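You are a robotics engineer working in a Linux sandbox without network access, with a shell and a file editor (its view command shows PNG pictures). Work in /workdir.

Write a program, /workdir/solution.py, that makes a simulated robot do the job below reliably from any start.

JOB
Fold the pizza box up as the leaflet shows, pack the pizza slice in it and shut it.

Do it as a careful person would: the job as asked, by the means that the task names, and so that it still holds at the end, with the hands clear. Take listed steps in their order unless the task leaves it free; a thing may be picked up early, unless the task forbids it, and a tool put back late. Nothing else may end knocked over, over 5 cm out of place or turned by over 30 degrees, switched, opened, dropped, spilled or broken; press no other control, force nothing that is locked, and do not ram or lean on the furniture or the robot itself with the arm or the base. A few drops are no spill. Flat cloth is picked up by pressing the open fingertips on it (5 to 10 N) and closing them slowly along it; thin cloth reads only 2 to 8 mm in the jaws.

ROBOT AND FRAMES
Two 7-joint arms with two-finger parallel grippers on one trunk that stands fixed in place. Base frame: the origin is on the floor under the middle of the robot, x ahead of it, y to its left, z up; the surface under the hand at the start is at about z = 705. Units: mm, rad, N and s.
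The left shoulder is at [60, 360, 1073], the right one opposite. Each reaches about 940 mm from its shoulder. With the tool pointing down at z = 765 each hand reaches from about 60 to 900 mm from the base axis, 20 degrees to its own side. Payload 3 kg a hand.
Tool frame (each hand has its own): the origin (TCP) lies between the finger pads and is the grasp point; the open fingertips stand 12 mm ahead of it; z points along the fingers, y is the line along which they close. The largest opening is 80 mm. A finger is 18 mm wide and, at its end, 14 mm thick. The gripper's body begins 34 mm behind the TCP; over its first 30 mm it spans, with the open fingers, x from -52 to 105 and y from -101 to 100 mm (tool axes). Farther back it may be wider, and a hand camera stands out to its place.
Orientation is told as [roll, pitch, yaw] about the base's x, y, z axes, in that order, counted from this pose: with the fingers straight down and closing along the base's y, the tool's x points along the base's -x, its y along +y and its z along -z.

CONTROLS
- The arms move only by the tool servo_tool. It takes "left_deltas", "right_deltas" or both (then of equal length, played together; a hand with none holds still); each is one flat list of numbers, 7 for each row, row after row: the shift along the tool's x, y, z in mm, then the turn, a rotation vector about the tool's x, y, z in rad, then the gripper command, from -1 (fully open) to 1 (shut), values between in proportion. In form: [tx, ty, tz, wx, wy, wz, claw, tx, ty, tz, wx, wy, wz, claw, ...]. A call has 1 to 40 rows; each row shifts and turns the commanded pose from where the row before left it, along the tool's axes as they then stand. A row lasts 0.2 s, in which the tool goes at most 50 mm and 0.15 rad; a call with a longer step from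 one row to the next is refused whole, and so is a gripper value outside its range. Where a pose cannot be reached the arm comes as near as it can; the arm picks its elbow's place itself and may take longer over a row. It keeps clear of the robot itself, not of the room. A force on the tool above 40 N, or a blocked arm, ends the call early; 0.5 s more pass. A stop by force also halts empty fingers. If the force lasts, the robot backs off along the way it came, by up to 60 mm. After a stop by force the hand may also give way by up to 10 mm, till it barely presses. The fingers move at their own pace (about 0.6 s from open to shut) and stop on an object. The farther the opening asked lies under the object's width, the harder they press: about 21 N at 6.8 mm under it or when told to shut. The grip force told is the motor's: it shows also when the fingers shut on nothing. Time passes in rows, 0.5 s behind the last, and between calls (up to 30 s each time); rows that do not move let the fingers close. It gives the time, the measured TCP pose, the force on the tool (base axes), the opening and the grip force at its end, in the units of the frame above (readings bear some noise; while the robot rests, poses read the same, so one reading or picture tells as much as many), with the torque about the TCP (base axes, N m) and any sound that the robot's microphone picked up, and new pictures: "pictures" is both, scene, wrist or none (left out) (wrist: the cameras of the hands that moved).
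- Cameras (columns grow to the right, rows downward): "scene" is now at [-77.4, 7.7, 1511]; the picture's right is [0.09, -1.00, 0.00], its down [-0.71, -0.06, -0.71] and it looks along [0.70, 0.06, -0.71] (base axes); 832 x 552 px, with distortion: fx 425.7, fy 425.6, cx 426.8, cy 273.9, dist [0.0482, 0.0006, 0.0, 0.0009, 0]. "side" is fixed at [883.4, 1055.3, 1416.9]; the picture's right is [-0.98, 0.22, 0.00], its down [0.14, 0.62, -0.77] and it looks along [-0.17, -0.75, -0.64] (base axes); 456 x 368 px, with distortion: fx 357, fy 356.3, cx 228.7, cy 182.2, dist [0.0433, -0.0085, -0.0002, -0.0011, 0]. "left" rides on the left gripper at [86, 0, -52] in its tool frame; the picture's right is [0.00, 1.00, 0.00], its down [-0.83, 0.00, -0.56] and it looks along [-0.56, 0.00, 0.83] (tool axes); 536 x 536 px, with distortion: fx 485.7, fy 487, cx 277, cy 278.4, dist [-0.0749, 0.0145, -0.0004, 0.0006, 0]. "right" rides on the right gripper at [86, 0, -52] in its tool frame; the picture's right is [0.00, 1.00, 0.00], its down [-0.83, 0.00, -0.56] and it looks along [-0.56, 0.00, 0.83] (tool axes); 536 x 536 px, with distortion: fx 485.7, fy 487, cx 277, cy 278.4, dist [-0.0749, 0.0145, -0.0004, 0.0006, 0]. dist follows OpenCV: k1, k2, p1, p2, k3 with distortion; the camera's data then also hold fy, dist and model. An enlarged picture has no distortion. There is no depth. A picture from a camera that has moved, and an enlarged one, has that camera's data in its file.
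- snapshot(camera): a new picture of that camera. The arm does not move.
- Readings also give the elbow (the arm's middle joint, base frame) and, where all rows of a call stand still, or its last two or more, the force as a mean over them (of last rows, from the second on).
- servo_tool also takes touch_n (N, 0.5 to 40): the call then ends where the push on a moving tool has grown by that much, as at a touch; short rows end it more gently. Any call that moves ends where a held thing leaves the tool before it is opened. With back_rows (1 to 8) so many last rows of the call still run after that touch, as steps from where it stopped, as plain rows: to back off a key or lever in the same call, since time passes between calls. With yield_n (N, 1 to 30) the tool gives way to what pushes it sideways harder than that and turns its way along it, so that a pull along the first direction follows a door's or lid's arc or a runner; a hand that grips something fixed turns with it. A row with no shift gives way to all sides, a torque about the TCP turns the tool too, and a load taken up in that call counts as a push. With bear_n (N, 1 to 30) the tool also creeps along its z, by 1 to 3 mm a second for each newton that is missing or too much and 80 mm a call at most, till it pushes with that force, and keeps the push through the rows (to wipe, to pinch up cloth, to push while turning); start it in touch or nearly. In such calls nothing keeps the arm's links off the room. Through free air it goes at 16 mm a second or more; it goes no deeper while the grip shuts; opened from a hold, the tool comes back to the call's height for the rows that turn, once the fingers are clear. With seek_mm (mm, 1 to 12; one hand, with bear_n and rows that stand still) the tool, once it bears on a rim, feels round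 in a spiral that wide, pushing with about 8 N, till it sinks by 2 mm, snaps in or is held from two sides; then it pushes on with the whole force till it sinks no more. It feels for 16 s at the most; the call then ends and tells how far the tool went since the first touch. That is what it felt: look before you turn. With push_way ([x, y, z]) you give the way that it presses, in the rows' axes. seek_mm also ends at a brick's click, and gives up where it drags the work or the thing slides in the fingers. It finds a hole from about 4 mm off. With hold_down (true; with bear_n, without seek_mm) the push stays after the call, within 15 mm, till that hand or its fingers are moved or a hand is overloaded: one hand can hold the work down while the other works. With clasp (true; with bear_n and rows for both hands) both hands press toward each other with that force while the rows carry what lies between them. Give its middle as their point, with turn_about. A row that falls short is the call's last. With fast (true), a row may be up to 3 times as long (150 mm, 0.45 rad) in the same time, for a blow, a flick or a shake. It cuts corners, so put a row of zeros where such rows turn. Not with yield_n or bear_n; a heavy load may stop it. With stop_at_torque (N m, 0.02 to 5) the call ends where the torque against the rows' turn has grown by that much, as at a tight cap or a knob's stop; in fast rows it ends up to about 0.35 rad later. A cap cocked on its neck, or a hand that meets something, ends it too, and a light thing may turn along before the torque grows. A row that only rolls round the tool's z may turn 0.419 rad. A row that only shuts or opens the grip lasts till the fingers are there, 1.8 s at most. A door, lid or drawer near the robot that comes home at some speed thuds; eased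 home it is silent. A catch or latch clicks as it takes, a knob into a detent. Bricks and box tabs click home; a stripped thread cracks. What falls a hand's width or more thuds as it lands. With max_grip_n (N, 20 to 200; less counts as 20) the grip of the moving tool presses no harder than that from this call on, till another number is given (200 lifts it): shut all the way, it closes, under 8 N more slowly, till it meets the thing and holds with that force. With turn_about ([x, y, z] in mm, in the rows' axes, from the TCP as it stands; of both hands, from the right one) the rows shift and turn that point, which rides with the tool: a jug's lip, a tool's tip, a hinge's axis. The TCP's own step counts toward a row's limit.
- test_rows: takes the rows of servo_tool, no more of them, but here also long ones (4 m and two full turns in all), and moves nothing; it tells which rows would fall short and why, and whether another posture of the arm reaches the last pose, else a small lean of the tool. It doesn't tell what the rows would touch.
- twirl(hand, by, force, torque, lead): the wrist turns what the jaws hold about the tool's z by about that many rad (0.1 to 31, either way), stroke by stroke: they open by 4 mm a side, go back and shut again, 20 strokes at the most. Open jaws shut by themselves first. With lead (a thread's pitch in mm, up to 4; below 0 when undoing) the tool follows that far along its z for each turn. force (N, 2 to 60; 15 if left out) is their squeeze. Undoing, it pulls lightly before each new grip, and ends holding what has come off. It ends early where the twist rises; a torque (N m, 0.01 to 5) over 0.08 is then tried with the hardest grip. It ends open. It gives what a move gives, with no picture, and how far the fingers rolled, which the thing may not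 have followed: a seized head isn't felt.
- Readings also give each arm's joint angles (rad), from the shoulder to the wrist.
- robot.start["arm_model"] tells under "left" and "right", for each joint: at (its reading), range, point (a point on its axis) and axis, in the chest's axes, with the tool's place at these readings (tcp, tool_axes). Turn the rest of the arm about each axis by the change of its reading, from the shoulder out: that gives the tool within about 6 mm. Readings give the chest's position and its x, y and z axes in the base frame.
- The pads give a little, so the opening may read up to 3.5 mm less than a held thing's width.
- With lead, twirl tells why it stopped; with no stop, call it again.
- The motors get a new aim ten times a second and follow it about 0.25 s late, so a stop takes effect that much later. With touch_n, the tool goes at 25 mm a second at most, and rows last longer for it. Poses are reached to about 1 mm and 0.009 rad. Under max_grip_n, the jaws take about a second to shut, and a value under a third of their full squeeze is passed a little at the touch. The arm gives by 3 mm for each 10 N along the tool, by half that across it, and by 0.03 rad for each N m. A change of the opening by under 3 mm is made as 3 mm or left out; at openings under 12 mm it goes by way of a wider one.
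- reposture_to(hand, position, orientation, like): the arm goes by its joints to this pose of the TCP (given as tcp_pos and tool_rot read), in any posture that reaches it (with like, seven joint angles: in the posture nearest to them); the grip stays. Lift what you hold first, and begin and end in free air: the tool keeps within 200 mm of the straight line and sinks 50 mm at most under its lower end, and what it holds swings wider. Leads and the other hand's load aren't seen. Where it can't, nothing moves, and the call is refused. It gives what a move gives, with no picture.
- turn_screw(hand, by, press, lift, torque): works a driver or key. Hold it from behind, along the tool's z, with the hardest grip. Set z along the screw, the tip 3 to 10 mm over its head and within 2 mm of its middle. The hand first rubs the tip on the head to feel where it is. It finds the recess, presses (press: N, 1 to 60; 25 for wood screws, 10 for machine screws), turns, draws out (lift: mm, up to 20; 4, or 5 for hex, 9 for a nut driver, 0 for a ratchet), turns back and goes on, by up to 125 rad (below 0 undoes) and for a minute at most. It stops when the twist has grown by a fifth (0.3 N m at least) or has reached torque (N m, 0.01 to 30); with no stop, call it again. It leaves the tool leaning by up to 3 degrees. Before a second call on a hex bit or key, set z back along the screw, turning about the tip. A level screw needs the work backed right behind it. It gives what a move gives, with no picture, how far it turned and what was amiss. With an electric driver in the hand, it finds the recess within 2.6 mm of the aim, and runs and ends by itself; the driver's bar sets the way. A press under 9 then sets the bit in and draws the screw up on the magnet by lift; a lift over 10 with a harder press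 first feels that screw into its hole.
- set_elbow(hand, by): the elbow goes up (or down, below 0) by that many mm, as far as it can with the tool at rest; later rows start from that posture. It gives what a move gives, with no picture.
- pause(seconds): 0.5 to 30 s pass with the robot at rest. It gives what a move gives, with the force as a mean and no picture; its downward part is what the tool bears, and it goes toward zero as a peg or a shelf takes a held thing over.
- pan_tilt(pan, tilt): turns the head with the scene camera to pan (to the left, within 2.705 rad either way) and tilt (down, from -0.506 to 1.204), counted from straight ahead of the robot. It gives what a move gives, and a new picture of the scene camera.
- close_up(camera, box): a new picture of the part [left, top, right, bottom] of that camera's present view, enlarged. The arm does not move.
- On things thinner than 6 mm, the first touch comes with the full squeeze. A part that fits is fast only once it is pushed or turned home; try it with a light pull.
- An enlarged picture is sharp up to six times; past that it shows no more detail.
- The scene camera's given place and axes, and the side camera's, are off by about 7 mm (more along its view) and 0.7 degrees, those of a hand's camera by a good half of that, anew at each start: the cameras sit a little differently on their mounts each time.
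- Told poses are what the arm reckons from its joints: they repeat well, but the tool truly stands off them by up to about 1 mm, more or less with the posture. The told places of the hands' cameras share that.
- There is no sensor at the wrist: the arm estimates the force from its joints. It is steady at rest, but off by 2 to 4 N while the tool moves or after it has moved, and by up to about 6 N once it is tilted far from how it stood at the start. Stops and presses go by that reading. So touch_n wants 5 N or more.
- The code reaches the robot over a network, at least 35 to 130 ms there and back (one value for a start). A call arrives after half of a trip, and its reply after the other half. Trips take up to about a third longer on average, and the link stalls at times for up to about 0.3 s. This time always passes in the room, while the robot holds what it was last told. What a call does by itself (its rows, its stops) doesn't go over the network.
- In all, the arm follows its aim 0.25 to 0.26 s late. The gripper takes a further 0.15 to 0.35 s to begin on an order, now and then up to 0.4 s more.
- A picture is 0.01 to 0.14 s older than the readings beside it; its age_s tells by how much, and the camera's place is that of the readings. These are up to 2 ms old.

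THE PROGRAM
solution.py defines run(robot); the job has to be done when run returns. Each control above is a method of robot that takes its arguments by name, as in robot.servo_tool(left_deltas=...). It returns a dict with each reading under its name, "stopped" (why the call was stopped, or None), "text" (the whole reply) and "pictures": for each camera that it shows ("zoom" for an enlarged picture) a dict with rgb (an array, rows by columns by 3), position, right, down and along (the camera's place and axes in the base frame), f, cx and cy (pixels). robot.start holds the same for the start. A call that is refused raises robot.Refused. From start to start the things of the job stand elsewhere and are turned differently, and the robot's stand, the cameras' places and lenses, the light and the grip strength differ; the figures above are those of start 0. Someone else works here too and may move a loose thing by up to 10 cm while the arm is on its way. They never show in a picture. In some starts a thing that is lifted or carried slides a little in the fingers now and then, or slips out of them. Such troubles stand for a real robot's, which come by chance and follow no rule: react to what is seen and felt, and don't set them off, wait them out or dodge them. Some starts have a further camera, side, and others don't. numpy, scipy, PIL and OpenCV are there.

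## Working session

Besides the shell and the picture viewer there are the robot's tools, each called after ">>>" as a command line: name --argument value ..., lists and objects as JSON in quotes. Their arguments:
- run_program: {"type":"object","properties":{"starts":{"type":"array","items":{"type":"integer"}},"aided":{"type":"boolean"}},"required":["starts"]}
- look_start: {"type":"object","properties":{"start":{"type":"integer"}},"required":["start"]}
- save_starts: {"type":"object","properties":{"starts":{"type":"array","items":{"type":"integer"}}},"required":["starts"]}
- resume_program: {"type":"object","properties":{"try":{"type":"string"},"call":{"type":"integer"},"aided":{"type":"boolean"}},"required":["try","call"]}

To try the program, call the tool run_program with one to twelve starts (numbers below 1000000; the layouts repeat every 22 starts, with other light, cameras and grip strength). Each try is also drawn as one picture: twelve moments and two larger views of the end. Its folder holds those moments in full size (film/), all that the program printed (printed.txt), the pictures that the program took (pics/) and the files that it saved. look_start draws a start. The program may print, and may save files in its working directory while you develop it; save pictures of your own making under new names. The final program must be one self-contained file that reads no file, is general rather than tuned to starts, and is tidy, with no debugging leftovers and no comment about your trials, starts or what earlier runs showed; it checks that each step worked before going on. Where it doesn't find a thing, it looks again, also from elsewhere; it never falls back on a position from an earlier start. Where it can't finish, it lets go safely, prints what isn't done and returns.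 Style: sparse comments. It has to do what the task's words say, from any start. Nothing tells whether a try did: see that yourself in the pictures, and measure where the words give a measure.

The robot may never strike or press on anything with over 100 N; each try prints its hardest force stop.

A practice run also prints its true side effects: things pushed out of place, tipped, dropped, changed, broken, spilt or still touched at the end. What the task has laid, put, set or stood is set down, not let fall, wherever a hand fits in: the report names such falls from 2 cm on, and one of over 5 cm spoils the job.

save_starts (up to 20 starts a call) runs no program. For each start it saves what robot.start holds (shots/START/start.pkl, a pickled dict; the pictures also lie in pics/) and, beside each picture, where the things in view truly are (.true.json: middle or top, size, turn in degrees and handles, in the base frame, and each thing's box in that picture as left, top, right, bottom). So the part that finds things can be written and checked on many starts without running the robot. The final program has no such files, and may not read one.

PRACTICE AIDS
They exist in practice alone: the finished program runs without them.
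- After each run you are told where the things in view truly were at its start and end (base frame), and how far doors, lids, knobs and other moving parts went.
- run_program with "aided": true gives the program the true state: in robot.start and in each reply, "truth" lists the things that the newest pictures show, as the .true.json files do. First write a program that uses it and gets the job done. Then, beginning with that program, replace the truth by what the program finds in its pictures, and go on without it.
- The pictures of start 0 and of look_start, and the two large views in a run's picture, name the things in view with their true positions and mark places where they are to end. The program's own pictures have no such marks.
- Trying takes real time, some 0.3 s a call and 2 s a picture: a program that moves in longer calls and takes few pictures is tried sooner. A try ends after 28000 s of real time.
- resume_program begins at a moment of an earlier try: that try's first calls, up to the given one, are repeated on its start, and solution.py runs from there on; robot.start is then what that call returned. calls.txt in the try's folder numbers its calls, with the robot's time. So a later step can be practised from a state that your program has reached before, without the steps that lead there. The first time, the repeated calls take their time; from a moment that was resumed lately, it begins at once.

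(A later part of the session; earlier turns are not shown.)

```bash
cd /workdir; wc src/*; cat src/a_model.py
```

```text
   99   514  3566 src/a_model.py
  227  1435 10818 src/b_vision.py
  191  1007  8796 src/c_rig.py
  562  3144 26439 src/d_job.py
   67   353  5262 src/dbg.py
    2    22   167 src/mk
   68   354  5283 src/t.py
 1216  6829 60331 total
"""Fold the pizza box as the leaflet shows, pack the slice in it and shut it.

Box frame: origin under the middle of the bottom, u across the box (away from the robot),
v toward the lid, z up from the table. Lengths in mm, angles in degrees.
"""
from typing import NamedTuple

import cv2
import numpy as np
from scipy.ndimage import map_coordinates
from scipy.optimize import least_squares
from scipy.spatial.transform import Rotation

TABLE = 705.0
HANDS = ('left', 'right')
SHOULDER = {'left': np.array([60.0, 360.0]), 'right': np.array([60.0, -360.0])}
DOWN = np.diag([-1.0, 1.0, -1.0])
U, V, Z = np.eye(3)
PLATE_RADIUS, PLATE_FLOOR = 85, 5
SLICE_TOP, SAUCE_OFFSET = 30, 5.5


class Trouble(Exception):
    """A step did not come out as it should."""


def vec(*x):
    return np.array(x, float)


def sin(a):
    return np.sin(np.radians(a))


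def cos(a):
    return np.cos(np.radians(a))


def turn(*w):
    return Rotation.from_rotvec(w, degrees=True).as_matrix()


def ori(yaw, lean_u=0, lean_v=0):
    """Fingers down and turned by yaw, then the wrist leaned toward +u and +v."""
    return turn(-lean_v, lean_u, 0) @ turn(0, 0, yaw) @ DOWN


def frame(pose):
    """Axes and origin of a thing that lies on the table at (x, y, yaw)."""
    return turn(0, 0, pose[2]), vec(pose[0], pose[1], TABLE)


# ---------------------------------------------------------------- the blank

def both_halves(half):
    return half + [(-u, v) for u, v in half[::-1]]


def blank_panels():
    """name: (parent, point on the crease, way from the crease to the free edge, outline)"""
    panels = {
        'base': (None, None, None, both_halves([(76.5, -74.1), (76.5, 74.1)])),
        'front': ('base', (0, -74.1), (0, -1), both_halves([(76.5, -133), (76.5, -74.1)])),
        'top': ('front', (0, -133), (0, -1), both_halves([(73.7, -140), (73.7, -133)])),
        'inner': ('top', (0, -140), (0, -1), both_halves(
            [(22.5, -197.5), (24.5, -200), (54, -200), (56, -197.5), (70, -197.5), (73.7, -140)])),
        'back': ('base', (0, 74.1), (0, 1), both_halves([(76.5, 74.1), (76.5, 133)])),
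        'lid': ('back', (0, 133), (0, 1), both_halves([(72, 133), (72, 271)])),
        'flap': ('lid', (0, 271), (0, 1), both_halves([(67, 271), (56, 320.5)]))}
    side = [(76.5, -70.7), (135.8, -70.7), (135.8, 70.7), (76.5, 70.7)]
    ear = [(79, 70.7), (134, 70.7), (134, 111), (124.5, 130.3), (79, 130.3)]
    wing = [(72, 138.5), (80, 140), (90.5, 145.5), (101, 156.5), (112, 173.5), (122.5, 193), (122.5, 244),
            (72, 264)]
    for name, k in (('near', -1), ('far', 1)):
        panels[name] = ('base', (k * 76.5, 0), (k, 0), [(k * u, v) for u, v in side])
        panels[name + '_wing'] = ('lid', (k * 72, 202), (k, 0), [(k * u, v) for u, v in wing])
        for end, j in (('_front', -1), ('_back', 1)):
            panels[name + end] = (name, (k * 106, j * 70.7), (0, j), [(k * u, j * v) for u, v in ear])
    return panels


PANELS = blank_panels()


def placed(name, folds):
    """Rotation and shift that take a panel from the flat blank to its folded place."""
    parent, hinge, way, _ = PANELS[name]
    if parent is None:
        return np.eye(3), np.zeros(3)
    R, t = placed(parent, folds)
    hinge = vec(*hinge, 1.5)
    Q = turn(*np.cross(vec(*way, 0), Z) * folds.get(name, 0))
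    return R @ Q, t + R @ (hinge - Q @ hinge)


def family(names):
    """These panels and all that hang on them."""
    children = [name for name, panel in PANELS.items() if panel[0] in names]
    return set(names) | (family(children) if children else set())
```

```bash
cd /workdir; cat src/b_vision.py
```

```text
# ---------------------------------------------------------------- seeing

def unlike_card(rgb):
    """By how much each pixel is redder or paler than the card, the yellowest thing in view."""
    hue = -np.diff(np.log(cv2.GaussianBlur(rgb, (0, 0), 0.8) + 8))
    middle = cv2.blur(hue, (7, 7))[60:-130:4, 90:-90:4].reshape(-1, 2)
    yellow = middle @ (-1.5, 1)
    card = np.median(middle[yellow >= np.percentile(yellow, 75)], 0)
    return np.maximum(hue[..., 0] - card[0], 0) + 0.6 * np.maximum(card[1] - hue[..., 1], 0)


class View:
    """A wrist picture without distortion; mount is the camera's offset from its told place."""

    def __init__(self, picture, hand, mount=np.zeros(6)):
        f, fy = picture['f'], picture.get('fy', picture['f'])
        self.K = np.array([[f, 0, picture['cx']], [0, fy, picture['cy']], [0, 0, 1.0]])
        self.rgb = cv2.undistort(np.ascontiguousarray(picture['rgb']), self.K,
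                                 np.array(picture.get('dist', np.zeros(5)), float)).astype(np.float32)
        self.axes = np.array([picture[k] for k in ('right', 'down', 'along')], float).T
        self.place = np.array(picture['position'], float)
        self.hand, self.mount = hand, mount
        self.odd = unlike_card(self.rgb)
        rows, cols = self.odd.shape
        self.free = np.zeros((rows, cols), np.uint8)
        self.free[6:-6, 6:-6] = 1
        self.free[int(0.77 * rows):, :int(0.21 * cols)] = 0
        self.free[int(0.77 * rows):, int(0.82 * cols):] = 0

    def eye(self):
        return self.place + self.axes @ self.mount[:3]

    def project(self, points):
        d = (points - self.eye()) @ (self.axes @ turn(*self.mount[3:])) @ self.K.T
        return d[..., :2] / np.maximum(d[..., 2:], 1)

    def hide(self, points):
        cv2.fillConvexPoly(self.free, cv2.convexHull(self.polygon(points)), 0)

    def polygon(self, points):
        return np.int32(np.clip(self.project(points), -5e3, 5e3).round())

    def sees(self, px):
        return sample(self.free, px, 0) > 0

    def plan(self, height, cell):
        """The picture laid on a level plane, rows along x; also which cells it shows, and their places."""
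        gaze = self.axes[:, 2]
        middle = self.eye() + gaze * (TABLE + height - self.eye()[2]) / gaze[2]
        steps = np.arange(-300, 300, cell)
        grid = np.stack(np.meshgrid(steps, steps, [0], indexing='ij'), -1)[:, :, 0] + middle
        px = self.project(grid).astype(np.float32)
        return cv2.remap(self.rgb, px[..., 0], px[..., 1], cv2.INTER_LINEAR), self.sees(px), grid[..., :2]


def sample(image, px, order=1):
    return map_coordinates(image, [px[..., 1], px[..., 0]], order=order, mode='nearest')


def on_table(pose, points):
    B, o = frame(pose)
    return points @ B.T + o


def faces(view, pose, folds):
    """name: (corners of the face that is turned to the camera, the way through the card from it)"""
    B, o = frame(pose)
    found = {}
    for name, (_, _, _, corners) in PANELS.items():
        R, t = placed(name, folds)
        inner = (B.T @ (view.eye() - o) - t) @ R[:, 2] > 1.5
        found[name] = vec(*[(*c, 3 * inner) for c in corners]) @ R.T + t, R[:, 2] * (1 - 2 * inner)
    return found


def silhouette(view, pose, panels, depths=(0,)):
    mask = np.zeros(view.odd.shape, np.uint8)
    for corners, through in panels.values():
        for depth in depths:
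            cv2.fillPoly(mask, [view.polygon(on_table(pose, corners + depth * through))], 1)
    return mask


def outline(view, pose, folds, only=PANELS):
    """Points of the box's silhouette in the box frame, each with a way along and out of its edge."""
    panels, found = faces(view, pose, folds), []
    for corners, through in (panels[name] for name in only):
        for a, b in zip(corners, np.roll(corners, -1, 0)):
            length = np.linalg.norm(b - a)
            along = (b - a) / length
            out = np.cross(along, through)
            out *= np.sign(out @ (a - corners.mean(0)))
            cut = 2 * through * (out[2] > 0.8)  # the cut edge of a standing panel shows too
            found += [(a + cut + along * s, along, out) for s in np.arange(3.5, length - 3, 5)]
    edge, mask = np.array(found), silhouette(view, pose, panels)
    px, normal = edge_pixels(view, pose, edge)
    return edge[sample(mask, px + 4 * normal, 0) + sample(mask, px + 8 * normal, 0) == 0]


def edge_pixels(view, pose, edge):
    px, along, out = (view.project(on_table(pose, edge[:, 0] + d)) for d in (0, edge[:, 1], edge[:, 2]))
    normal = (along - px)[:, ::-1] * (1, -1)
    normal /= np.linalg.norm(normal, axis=1)[:, None] + 1e-9
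    return px, normal * np.sign(((out - px) * normal).sum(1))[:, None]


def trust(edge):
    """Standing panels count for less: they are in shade, and their angles are less sure."""
    return 0.25 + 0.75 * np.cross(edge[:, 1], edge[:, 2])[:, 2] ** 2


def borne_out(view, px, normal):
    """Whether there is card inside these points of an edge and something else outside."""
    inside, outside = (sample(view.odd, px + s * normal) for s in (-4, 4))
    return (inside < 0.16) & (outside > inside + 0.05)


def agreement(view, pose, folds, only=PANELS):
    """The share of the visible silhouette that the picture bears out."""
    edge = outline(view, pose, folds, only)
    px, normal = edge_pixels(view, pose, edge)
    weight = trust(edge) * view.sees(px)
    return weight @ borne_out(view, px, normal) / max(weight.sum(), 12)


def matches(view, pose, edge, reach):
    px, normal = edge_pixels(view, pose, edge)
    s = np.arange(-reach - 2, reach + 2.1, 0.5)
    line = sample(view.odd, px[:, None] + s[:, None] * normal[:, None])
    inside, s = line[:, :-8], s[4:-4]
    rise = (line[:, 7:-1] - line[:, 1:-7]) * (inside < 0.25)
    best = (np.minimum(rise, 0.3) + 0.05 * rise - 0.03 * (s / reach) ** 2).argmax(1)
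    weight = np.clip(rise, 0, None) ** 2 * (np.abs(s - s[best][:, None]) < 1.6)
    hit = px + normal * ((weight @ s) / (weight.sum(1) + 1e-9))[:, None]
    good = view.sees(px) & (rise[np.arange(len(px)), best] > 0.04)
    return edge[good, 0], hit[good], normal[good], trust(edge[good])


def fit(views, pose, folds, only=PANELS, mounts=None, near=False):
    """Refine the box's pose on its silhouette; with mounts, the cameras' offsets as well."""
    x = np.r_[pose, np.concatenate([mounts[h] for h in HANDS]) if mounts else []]

    def adopt(x):
        if mounts:
            mounts.update(zip(HANDS, x[3:].reshape(2, 6)))
            for view in views:
                view.mount = mounts[view.hand]

    def misfit(x):
        adopt(x)
        gaps = np.concatenate([((view.project(on_table(x, p)) - hit) * n).sum(1)
                               for view, (p, hit, n, _) in zip(views, pairs)])
        weights = np.concatenate([pair[3] for pair in pairs])
        gaps = np.sign(gaps) * np.sqrt(weights * np.log1p((gaps / soft) ** 2)) * soft
        prior = x[3:] / np.tile([2, 2, 2, 0.25, 0.25, 0.25], 2) if mounts else []
        return np.r_[gaps, (x[:3] - pose) * (0.4 if near else 0.02), prior]

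    for reach, soft in ((14, 4), (9, 2), (5, 1), (3, 0.7))[2 * near:]:
        pairs = [matches(view, x, outline(view, x, folds, only), reach) for view in views]
        x = least_squares(misfit, x, x_scale='jac', max_nfev=15).x
        adopt(x)
    return x[:3], min(agreement(view, x, folds, only) for view in views)


def search(view, pose, folds, only=PANELS, span=130, twist=35):
    """The best of the poses within span and twist of a guess, refined."""
    steps = np.arange(-span, span + 1, 6.0)
    shifts = np.stack(np.meshgrid(steps, steps, [0.0]), -1).reshape(-1, 1, 3)
    odd = cv2.GaussianBlur(np.minimum(view.odd, 0.4), (0, 0), 2.5)
    tops = []
    for yaw in pose[2] + np.arange(-twist, twist + 1, 2.5):
        guess = vec(pose[0], pose[1], yaw)
        edge = outline(view, guess, folds, only)[::2]
        a, b = (view.project(on_table(guess, edge[:, 0] + s * edge[:, 2]) + shifts) for s in (-5, 5))
        inside, outside = sample(odd, a, 0), sample(odd, b, 0)
        score = (np.clip(outside - inside, -0.08, 0.15) * (inside < 0.15) * view.sees(a)).sum(1)
        tops.append((score.max(), guess + shifts[score.argmax(), 0]))
    tops.sort(key=lambda top: -top[0])
    return max((fit([view], guess, folds, only) for _, guess in tops[:2]), key=lambda found: found[1])


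def read_angle(view, pose, folds, name, angles):
    """The one of these angles of a panel with which the silhouette takes in most card and least else."""
    card = np.clip(0.11 - view.odd, -0.08, 0.04) * view.free
    masks = (silhouette(view, pose, faces(view, pose, {**folds, name: angle}), (0, 2)) for angle in angles)
    return angles[np.argmax([(card * mask).sum() for mask in masks])]


def find_slice(view, floor):
    """Middle and heading (tip to crust) of the red-topped wedge that lies at the height floor."""
    rgb, seen, grid = view.plan(floor + SLICE_TOP, 1.0)
    sauce = (np.log(rgb + 8) @ (1, -2, 1) > 0.42) & seen
    sauce = cv2.morphologyEx(np.uint8(sauce), cv2.MORPH_CLOSE, np.ones((3, 3)))
    for contour in cv2.findContours(sauce, cv2.RETR_EXTERNAL, cv2.CHAIN_APPROX_SIMPLE)[0]:
        if not 1300 < cv2.contourArea(contour) < 2700:
            continue
        cells = grid[cv2.fillConvexPoly(np.zeros_like(sauce), cv2.convexHull(contour), 1) > 0]
        middle = cells.mean(0)
        spread, ways = np.linalg.eigh(np.cov(cells.T))
        way = ways[:, 1] * -np.sign((((cells - middle) @ ways[:, 1]) ** 3).sum())
        if 7 < spread[0] ** 0.5 < 12 and 17 < spread[1] ** 0.5 < 25:
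            return vec(*middle - SAUCE_OFFSET * way, np.degrees(np.arctan2(way[1], way[0])))
    return None


def find_plate(view, near):
    """Middle of the pale disc at or beside a point."""
    rgb, seen, grid = view.plan(16, 2.0)
    red = np.where(seen, np.clip(np.log(rgb + 8) @ (1, -1, 0), 0.05, 0.35), 0.2)
    radius = 2 * np.hypot(*np.mgrid[-48:49, -48:49])
    outside, inside = (np.abs(radius - r) < 4 for r in (PLATE_RADIUS + 5, PLATE_RADIUS - 5))
    rim = cv2.filter2D(red, -1, outside / outside.sum() - inside / inside.sum())
    rim[np.linalg.norm(grid - near[:2], axis=-1) > 200] = 0
    return grid.reshape(-1, 2)[rim.argmax()] if rim.max() > 0.12 else None


def find_table_edge(view, plate):
    """The x of the last strong line across the picture on the near side of the plate."""
    rgb, seen, grid = view.plan(0, 2.0)
    rows = (seen.sum(1) > 60) & (grid[:, 0, 0] < plate[0] - PLATE_RADIUS - 20)
    if rows.sum() < 20:
        return None
    shade = np.nanmedian(np.where(seen[..., None], np.log(rgb + 8), np.nan)[rows], 1)
    rise = np.abs(shade[4:] - shade[:-4]).sum(1)
    strong = np.flatnonzero(rise > max(0.8, 0.6 * rise.max()))
    return grid[rows, 0, 0][strong[-1]] + 1 if len(strong) else None
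```

```bash
cd /workdir; cat src/c_rig.py; cat src/dbg.py
```

```text
# ---------------------------------------------------------------- moving

TCP, TIP = vec(0, 0, 0), vec(0, 0, 12)
LENS, GAZE = vec(86, 0, -52), vec(-0.56, 0, 0.83)
OPEN = 80


class Aim(NamedTuple):
    """A pose of the TCP, with the opening to ask for and the length of the rows that lead there."""
    place: np.ndarray
    axes: np.ndarray
    gap: float = None
    step: float = 40

    def but(self, up=0, **changes):
        return self._replace(place=self.place + up * Z, **changes)

    def at_least(self, height):
        return self.but(up=max(0, TABLE + height - self.place[2]), step=40)

    def heading(self, hand):
        """The yaw, counted within the range of that arm's wrist."""
        x, y = self.place[:2] - SHOULDER[hand]
        least = np.degrees(np.arctan2(y, x)) - (225 if hand == 'left' else 135)
        z, w = Rotation.from_matrix(self.axes @ DOWN).as_quat()[2:]
        return (np.degrees(2 * np.arctan2(z, w)) - least) % 360 + least


def twist(start, end):
    return Rotation.from_matrix(start.axes.T @ end.axes).as_rotvec()


def elbow_motion(model, joints, hand):
    """How far the elbow is swung outward, and the joint motion that swings it on with the tool at rest."""
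    R, t, points, axes = np.eye(3), np.zeros(3), [], []
    for point, axis, change in zip(np.array(model['point']), np.array(model['axis']), joints - model['at']):
        points.append(R @ point + t)
        axes.append(R @ axis)
        Q = turn(*axis * np.degrees(change))
        R, t = R @ Q, t + R @ (point - Q @ point)
    points, axes = np.array(points), np.array(axes)
    line, elbow = points[4] - points[0], points[3] - points[0]
    line *= (-1 if hand == 'left' else 1) / np.linalg.norm(line)
    motion = np.linalg.svd(np.c_[np.cross(points, axes) / 300, axes].T)[2][-1]
    shift = motion[:3] @ np.cross(axes[:3], points[3] - points[:3])
    outward = np.cross(line, Z)
    swivel = np.degrees(np.arctan2(elbow @ outward, elbow @ np.cross(outward, line)))
    return swivel, motion * np.sign(shift @ np.cross(line, elbow))


class Rig:
    """Leads the hands along lists of aims, given in the frame of the box."""

    def __init__(self, robot):
        self.robot, self.now = robot, robot.start
        self.pose = None
        self.aim = {hand: self.measured(hand).but(gap=min(self.gap(hand), OPEN)) for hand in HANDS}
        self.strained = set()
        self.swivel = {'left': 36, 'right': 14}
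        self.clicks = 0

    def measured(self, hand):
        R = Rotation.from_euler('xyz', self.now[hand + '_tool_rot']).as_matrix() @ DOWN
        return Aim(vec(*self.now[hand + '_tcp_pos']), R)

    def sync(self, hand):
        self.aim[hand] = self.measured(hand).but(gap=self.aim[hand].gap)

    def gap(self, hand):
        return self.now[hand + '_finger_gap']

    def tip(self, hand, tool=TIP):
        (B, o), now = frame(self.pose), self.measured(hand)
        return B.T @ (now.place + now.axes @ tool - o)

    def force(self, hand):
        return frame(self.pose)[0].T @ self.now[hand + '_contact_force']

    def at(self, point, R, tool=TIP, pose=None, **how):
        """The aim that puts a point of the tool on a point of the box (or of the thing at pose)."""
        B, o = frame(self.pose if pose is None else pose)
        return Aim(o + B @ (point - R @ tool), B @ R, **how)

    def rows(self, hand, way):
        rows = [self.aim[hand]]
        for aim in way:
            last = rows[-1]
            shift, w = aim.place - last.place, twist(last, aim)
            count = np.ceil(max(np.linalg.norm(shift) / aim.step, np.linalg.norm(w) / 0.13, 1) - 1e-6)
            gap = last.gap if aim.gap is None else aim.gap
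            rows += [Aim(last.place + s * shift, last.axes @ turn(*np.degrees(s * w)), gap)
                     for s in np.arange(1, count + 1) / count]
        return rows[1:]

    def play(self, ways, may_slip=False, **options):
        rows = {hand: self.rows(hand, way) for hand, way in ways.items()}
        count = max(map(len, rows.values()))
        for first in range(0, count, 40):
            before, deltas = dict(self.aim), {hand + '_deltas': [] for hand in rows}
            for i in range(first, min(first + 40, count)):
                for hand in rows:
                    last, aim = before[hand], rows[hand][min(i, len(rows[hand]) - 1)]
                    row = *last.axes.T @ (aim.place - last.place), *twist(last, aim), 1 - aim.gap / 40
                    deltas[hand + '_deltas'] += map(float, row)
                    before[hand] = aim
            self.now = self.robot.servo_tool(**deltas, pictures='none', **options)
            self.aim = before
            self.clicks += self.now['text'].count('click')
            short = max(np.linalg.norm(self.measured(hand).place - self.aim[hand].place) for hand in rows)
            stretched = 'out of reach' in self.now['text']
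            if self.now['stopped'] or stretched or 'bear_n' in options:
                for hand in rows:
                    self.sync(hand)
                    self.strained.add(hand)
            if self.now['stopped']:
                if may_slip and 'held thing' in self.now['text']:
                    return
                raise Trouble(self.now['stopped'])
            if stretched and short > 8 and 'bear_n' not in options:
                raise Trouble('the arm does not reach')

    def move(self, hand, *way, **options):
        self.play({hand: way}, **options)

    def pause(self, seconds):
        self.now = self.robot.pause(seconds=seconds)

    def keep_elbow(self, hand):
        """The arms do not avoid each other; with the elbows out, their forearms stay apart."""
        model, joints = self.robot.start['arm_model'][hand], np.array(self.now[hand + '_joint angles'])
        way = self.swivel[hand] - elbow_motion(model, joints, hand)[0]
        if -25 < way < 12 or joints[1] < 0.2:  # drawn in, the shoulder would turn the wrong way round
            return
        low, high = np.array(model['range']).T
        path = []
        for _ in range(120):
            swivel, motion = elbow_motion(model, joints, hand)
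            joints = joints + 0.04 * np.sign(way) * motion
            if way * (self.swivel[hand] - swivel) < 0 or (joints < low).any() or (joints > high).any():
                break
            path.append(joints)
        place = {'position': self.now[hand + '_tcp_pos'], 'orientation': self.now[hand + '_tool_rot']}
        for joints in path[::-20][::-1]:
            self.now = self.robot.reposture_to(hand=hand, like=joints.tolist(), **place)
            self.sync(hand)

    def swing(self, hand, goal, height=150):
        """Up, over and round to above a goal, no lower than height."""
        if hand in self.strained:
            start = self.aim[hand].but(up=25, step=13)
            self.move(hand, start, start.at_least(height))
            self.sync(hand)
        start, goal = self.aim[hand].at_least(height), goal.at_least(height)
        a, b = start.heading(hand), goal.heading(hand)
        between = [Aim(start.place + s * (goal.place - start.place), ori(a + s * (b - a)), goal.gap)
                   for s in np.linspace(0, 1, int(abs(b - a) // 100) + 2)[1:-1]]
        self.move(hand, start, *between, goal)
        if hand in self.strained:
            self.sync(hand)
            self.strained.discard(hand)
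        self.keep_elbow(hand)

    def bear(self, hand, force, rows=12, **options):
        self.move(hand, *[self.aim[hand]] * rows, bear_n=force, **options)

    def bear_down(self, hand, force, stay):
        self.bear(hand, force, 8, hold_down=stay, push_way=(-self.aim[hand].axes[2]).tolist())

    def press(self, hand, point, R, force, gap=OPEN, stay=True):
        """Put the fingertips on the card and bear down."""
        lowest = 8 * abs(R[2, 0]) + (gap / 2 + 13) * abs(R[2, 1])
        spot = self.at(point + lowest * Z, R, gap=gap)
        self.swing(hand, spot.but(up=100))
        self.move(hand, spot.but(up=12, step=25), spot.but(up=1, step=5))
        self.bear_down(hand, force, stay)
        if abs(self.tip(hand)[2] - lowest - point[2]) > 9:
            raise Trouble('the fingers did not come to rest on the card')

    def pinch(self, hand, grip, opening, thickness=(1.2, 5)):
        """Come down astride a standing panel and shut the jaws on it."""
        self.swing(hand, grip.but(up=45, gap=opening), 110)
        self.move(hand, grip.but(up=45, step=40), grip.but(step=20), grip.but(gap=0), max_grip_n=20)
        self.move(hand, *[grip] * 3)
        if not thickness[0] < self.gap(hand) < thickness[1]:
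            raise Trouble('the jaws did not close on the card')

    def let_go(self, hand, opening, rise=50):
        here = self.aim[hand].but(gap=opening)
        self.move(hand, *[here] * 3, here.but(up=rise))


# ================================================================ test only
import pickle, sys
np.set_printoptions(suppress=True)
TRUE={'left side':'near','right side':'far','left front ear':'near_front','left back ear':'near_back','right front ear':'far_front','right back ear':'far_back','front wall':'front','wall top':'top','inner wall':'inner','back wall':'back','lid':'lid','lid flap':'flap','left lid wing':'near_wing','right lid wing':'far_wing'}
OPT=dict(last=99,fix=False,trace=(9,16),state=None)
def true_state(r):
    T={t['name']:t for t in r.get('truth') or []}; a={TRUE[n[10:]]:t['now'] for n,t in T.items() if n[10:] in TRUE and 'now' in t}
    P=[(vec(*PANELS[TRUE[n[10:]]][1]),vec(*t['pivot'][:2])) for n,t in T.items() if n[10:] in TRUE and (TRUE[n[10:]] in('near','far','front','back') or (TRUE[n[10:]] in('lid','flap') and abs(a.get('back',99))+abs(a.get('lid',99))<5))]
    pose=None
    if 'pizza box' in T: P.append((vec(0,0),vec(*T['pizza box']['centre'][:2])))
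    if len(P)>1:
        X,Y=np.array([p[0] for p in P]),np.array([p[1] for p in P]); x,y=X-X.mean(0),Y-Y.mean(0)
        w=np.degrees(np.arctan2((x[:,0]*y[:,1]-x[:,1]*y[:,0]).sum(),(x*y).sum())); pose=vec(*Y.mean(0)-turn(0,0,w)[:2,:2]@X.mean(0),w)
    return T,a,pose
def f1(x): return ','.join(f'{v:.1f}' for v in x)
class Proxy:
    def __init__(s,r): s.r=r; s.start=r.start; s.Refused=r.Refused; s.n=0; s.log=open('log.txt','w'); s.tr=open('trace.txt','w'); s.trace=False; s.said={}; s.angles={}; s.shot=r.start
    def note(s,*x): print(*x,file=s.tr,flush=True)
    def __getattr__(s,name):
        def call(**k):
            if s.trace and name=='servo_tool': k['pictures']='both'
            r=getattr(s.r,name)(**k); s.n+=1; s.shot=r if name=='snapshot' else s.shot; s.log.write(r['text']+'\n\n'); s.log.flush()
            f=sys._getframe(1); N=[]
            while f:
                if f.f_code.co_name not in('play','move','<lambda>','attempt','run','<module>','main'): N.append(f.f_code.co_name)
                f=f.f_back
            ex=' | '.join(l for l in r['text'].split('\n') if not l.startswith(('t:','left','right_','right joints','chest','head','stops so')))
            T,a,p=true_state(r); new={n:v for n,v in a.items() if abs(v-s.said.get(n,0))>1.5}; s.said.update(new); s.angles.update(a)
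            hs=[h for h in HANDS if h+'_deltas' in k] ; j=s.job
            s.note(s.n,r.get('t',''),name[:4],'<'.join(N[:2]),*[f"{h[0]} tip {f1(frame(j.pose)[0].T@(vec(*r[h+'_tcp_pos'])+Rotation.from_euler('xyz',r[h+'_tool_rot']).as_matrix()@DOWN@TIP-frame(j.pose)[1]))} F {f1(frame(j.pose)[0].T@r[h+'_contact_force'])} g {r[h+'_finger_gap']}" for h in hs],*[f'{n}={v:.0f}' for n,v in new.items()],'' if p is None else '@'+f1(p),'!'+ex[:150] if ex.strip() and name!='snapshot' else '')
            return r
        return call
class Job(Job):
    def __init__(s,robot):
        robot=Proxy(robot); robot.job=s; super().__init__(robot); s.k=0
        if OPT['state']:
            s.__dict__.update(eval(OPT['state'],dict(array=np.array,np=np))); s.holding=globals().get(s.holding or ''); s.strained=set(HANDS); s.last_look=None
    def steps(s):
        def wrap(i,f):
            def g():
                s.robot.trace=i in OPT['trace']; print(f'[{i}]',end=' '); s.robot.note('STEP',i)
                st={k:getattr(s,k) for k in('pose','mounts','folds','plate','edge','swivel','clicks')}; st['holding']=next((k for k,v in globals().items() if v is s.holding and v is not None),None); st['first']=i
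                print(i,s.robot.n,s.now['t'],repr(st).replace('\n',''),file=open('states.txt','a'))
                f()
            return g
        return [(n,wrap(i,f)) for i,(n,f) in enumerate(super().steps())][getattr(s,'first',0):OPT['last']+1]
    def view(s,hand):
        v=super().view(hand); s.k+=1; T,a,p=true_state(s.robot.shot)
        pickle.dump(dict(pic=s.robot.shot['pictures'][hand],hand=hand,mount=s.mounts[hand],pose=s.pose,holding=s.holding and s.holding[0],folds=dict(s.folds),look=s.last_look,T=T,a=a,p=p,by=sys._getframe(2).f_code.co_name,n=s.robot.n),open(f'v{s.robot.n:03d}.pkl','wb'))
        return v
    def off(s,p): return f1([*(frame(p)[0].T[:2,:2]@(s.pose-p)[:2]),s.pose[2]-p[2]]) if p is not None else '?'
    def see(s,lookout,**ranges):
        v=super().see(lookout,**ranges); T,a,p=true_state(s.robot.shot); a=s.robot.angles
        tr={n:a.get(n,0)+(a.get('inner',0) if n=='top' else 0.7*(a.get('lid',0)-s.folds['lid']) if n=='back' else 0) for n in ranges}
        txt=' '.join(f"{n}={s.folds[n]:.0f}/{tr[n]:.0f}" for n in ranges)+f' ({s.off(p)} q{agreement(v,s.pose,s.folds):.1f})'
        print(txt,end=' '); s.robot.note('  SEE',txt)
        if OPT['fix']:
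            for n in ranges:
                if abs(tr[n]-s.folds[n])>8: s.folds[n]=tr[n]
            if p is not None and s.mounts['left'].any() and (np.hypot(*(s.pose-p)[:2])>5 or abs(s.pose[2]-p[2])>2): s.pose=p
        return v
    def survey(s):
        super().survey(); T=true_state(s.robot.shot)[0]; print('edge',round(s.edge),'plate',s.plate.round(),T.get('pizza plate',{}).get('centre'),end=' ')
    def calibrate(s):
        super().calibrate(); print('cal',s.off(true_state(s.robot.shot)[2]),'at',s.pose.round(),end=' '); s.robot.note(s.mounts)
```

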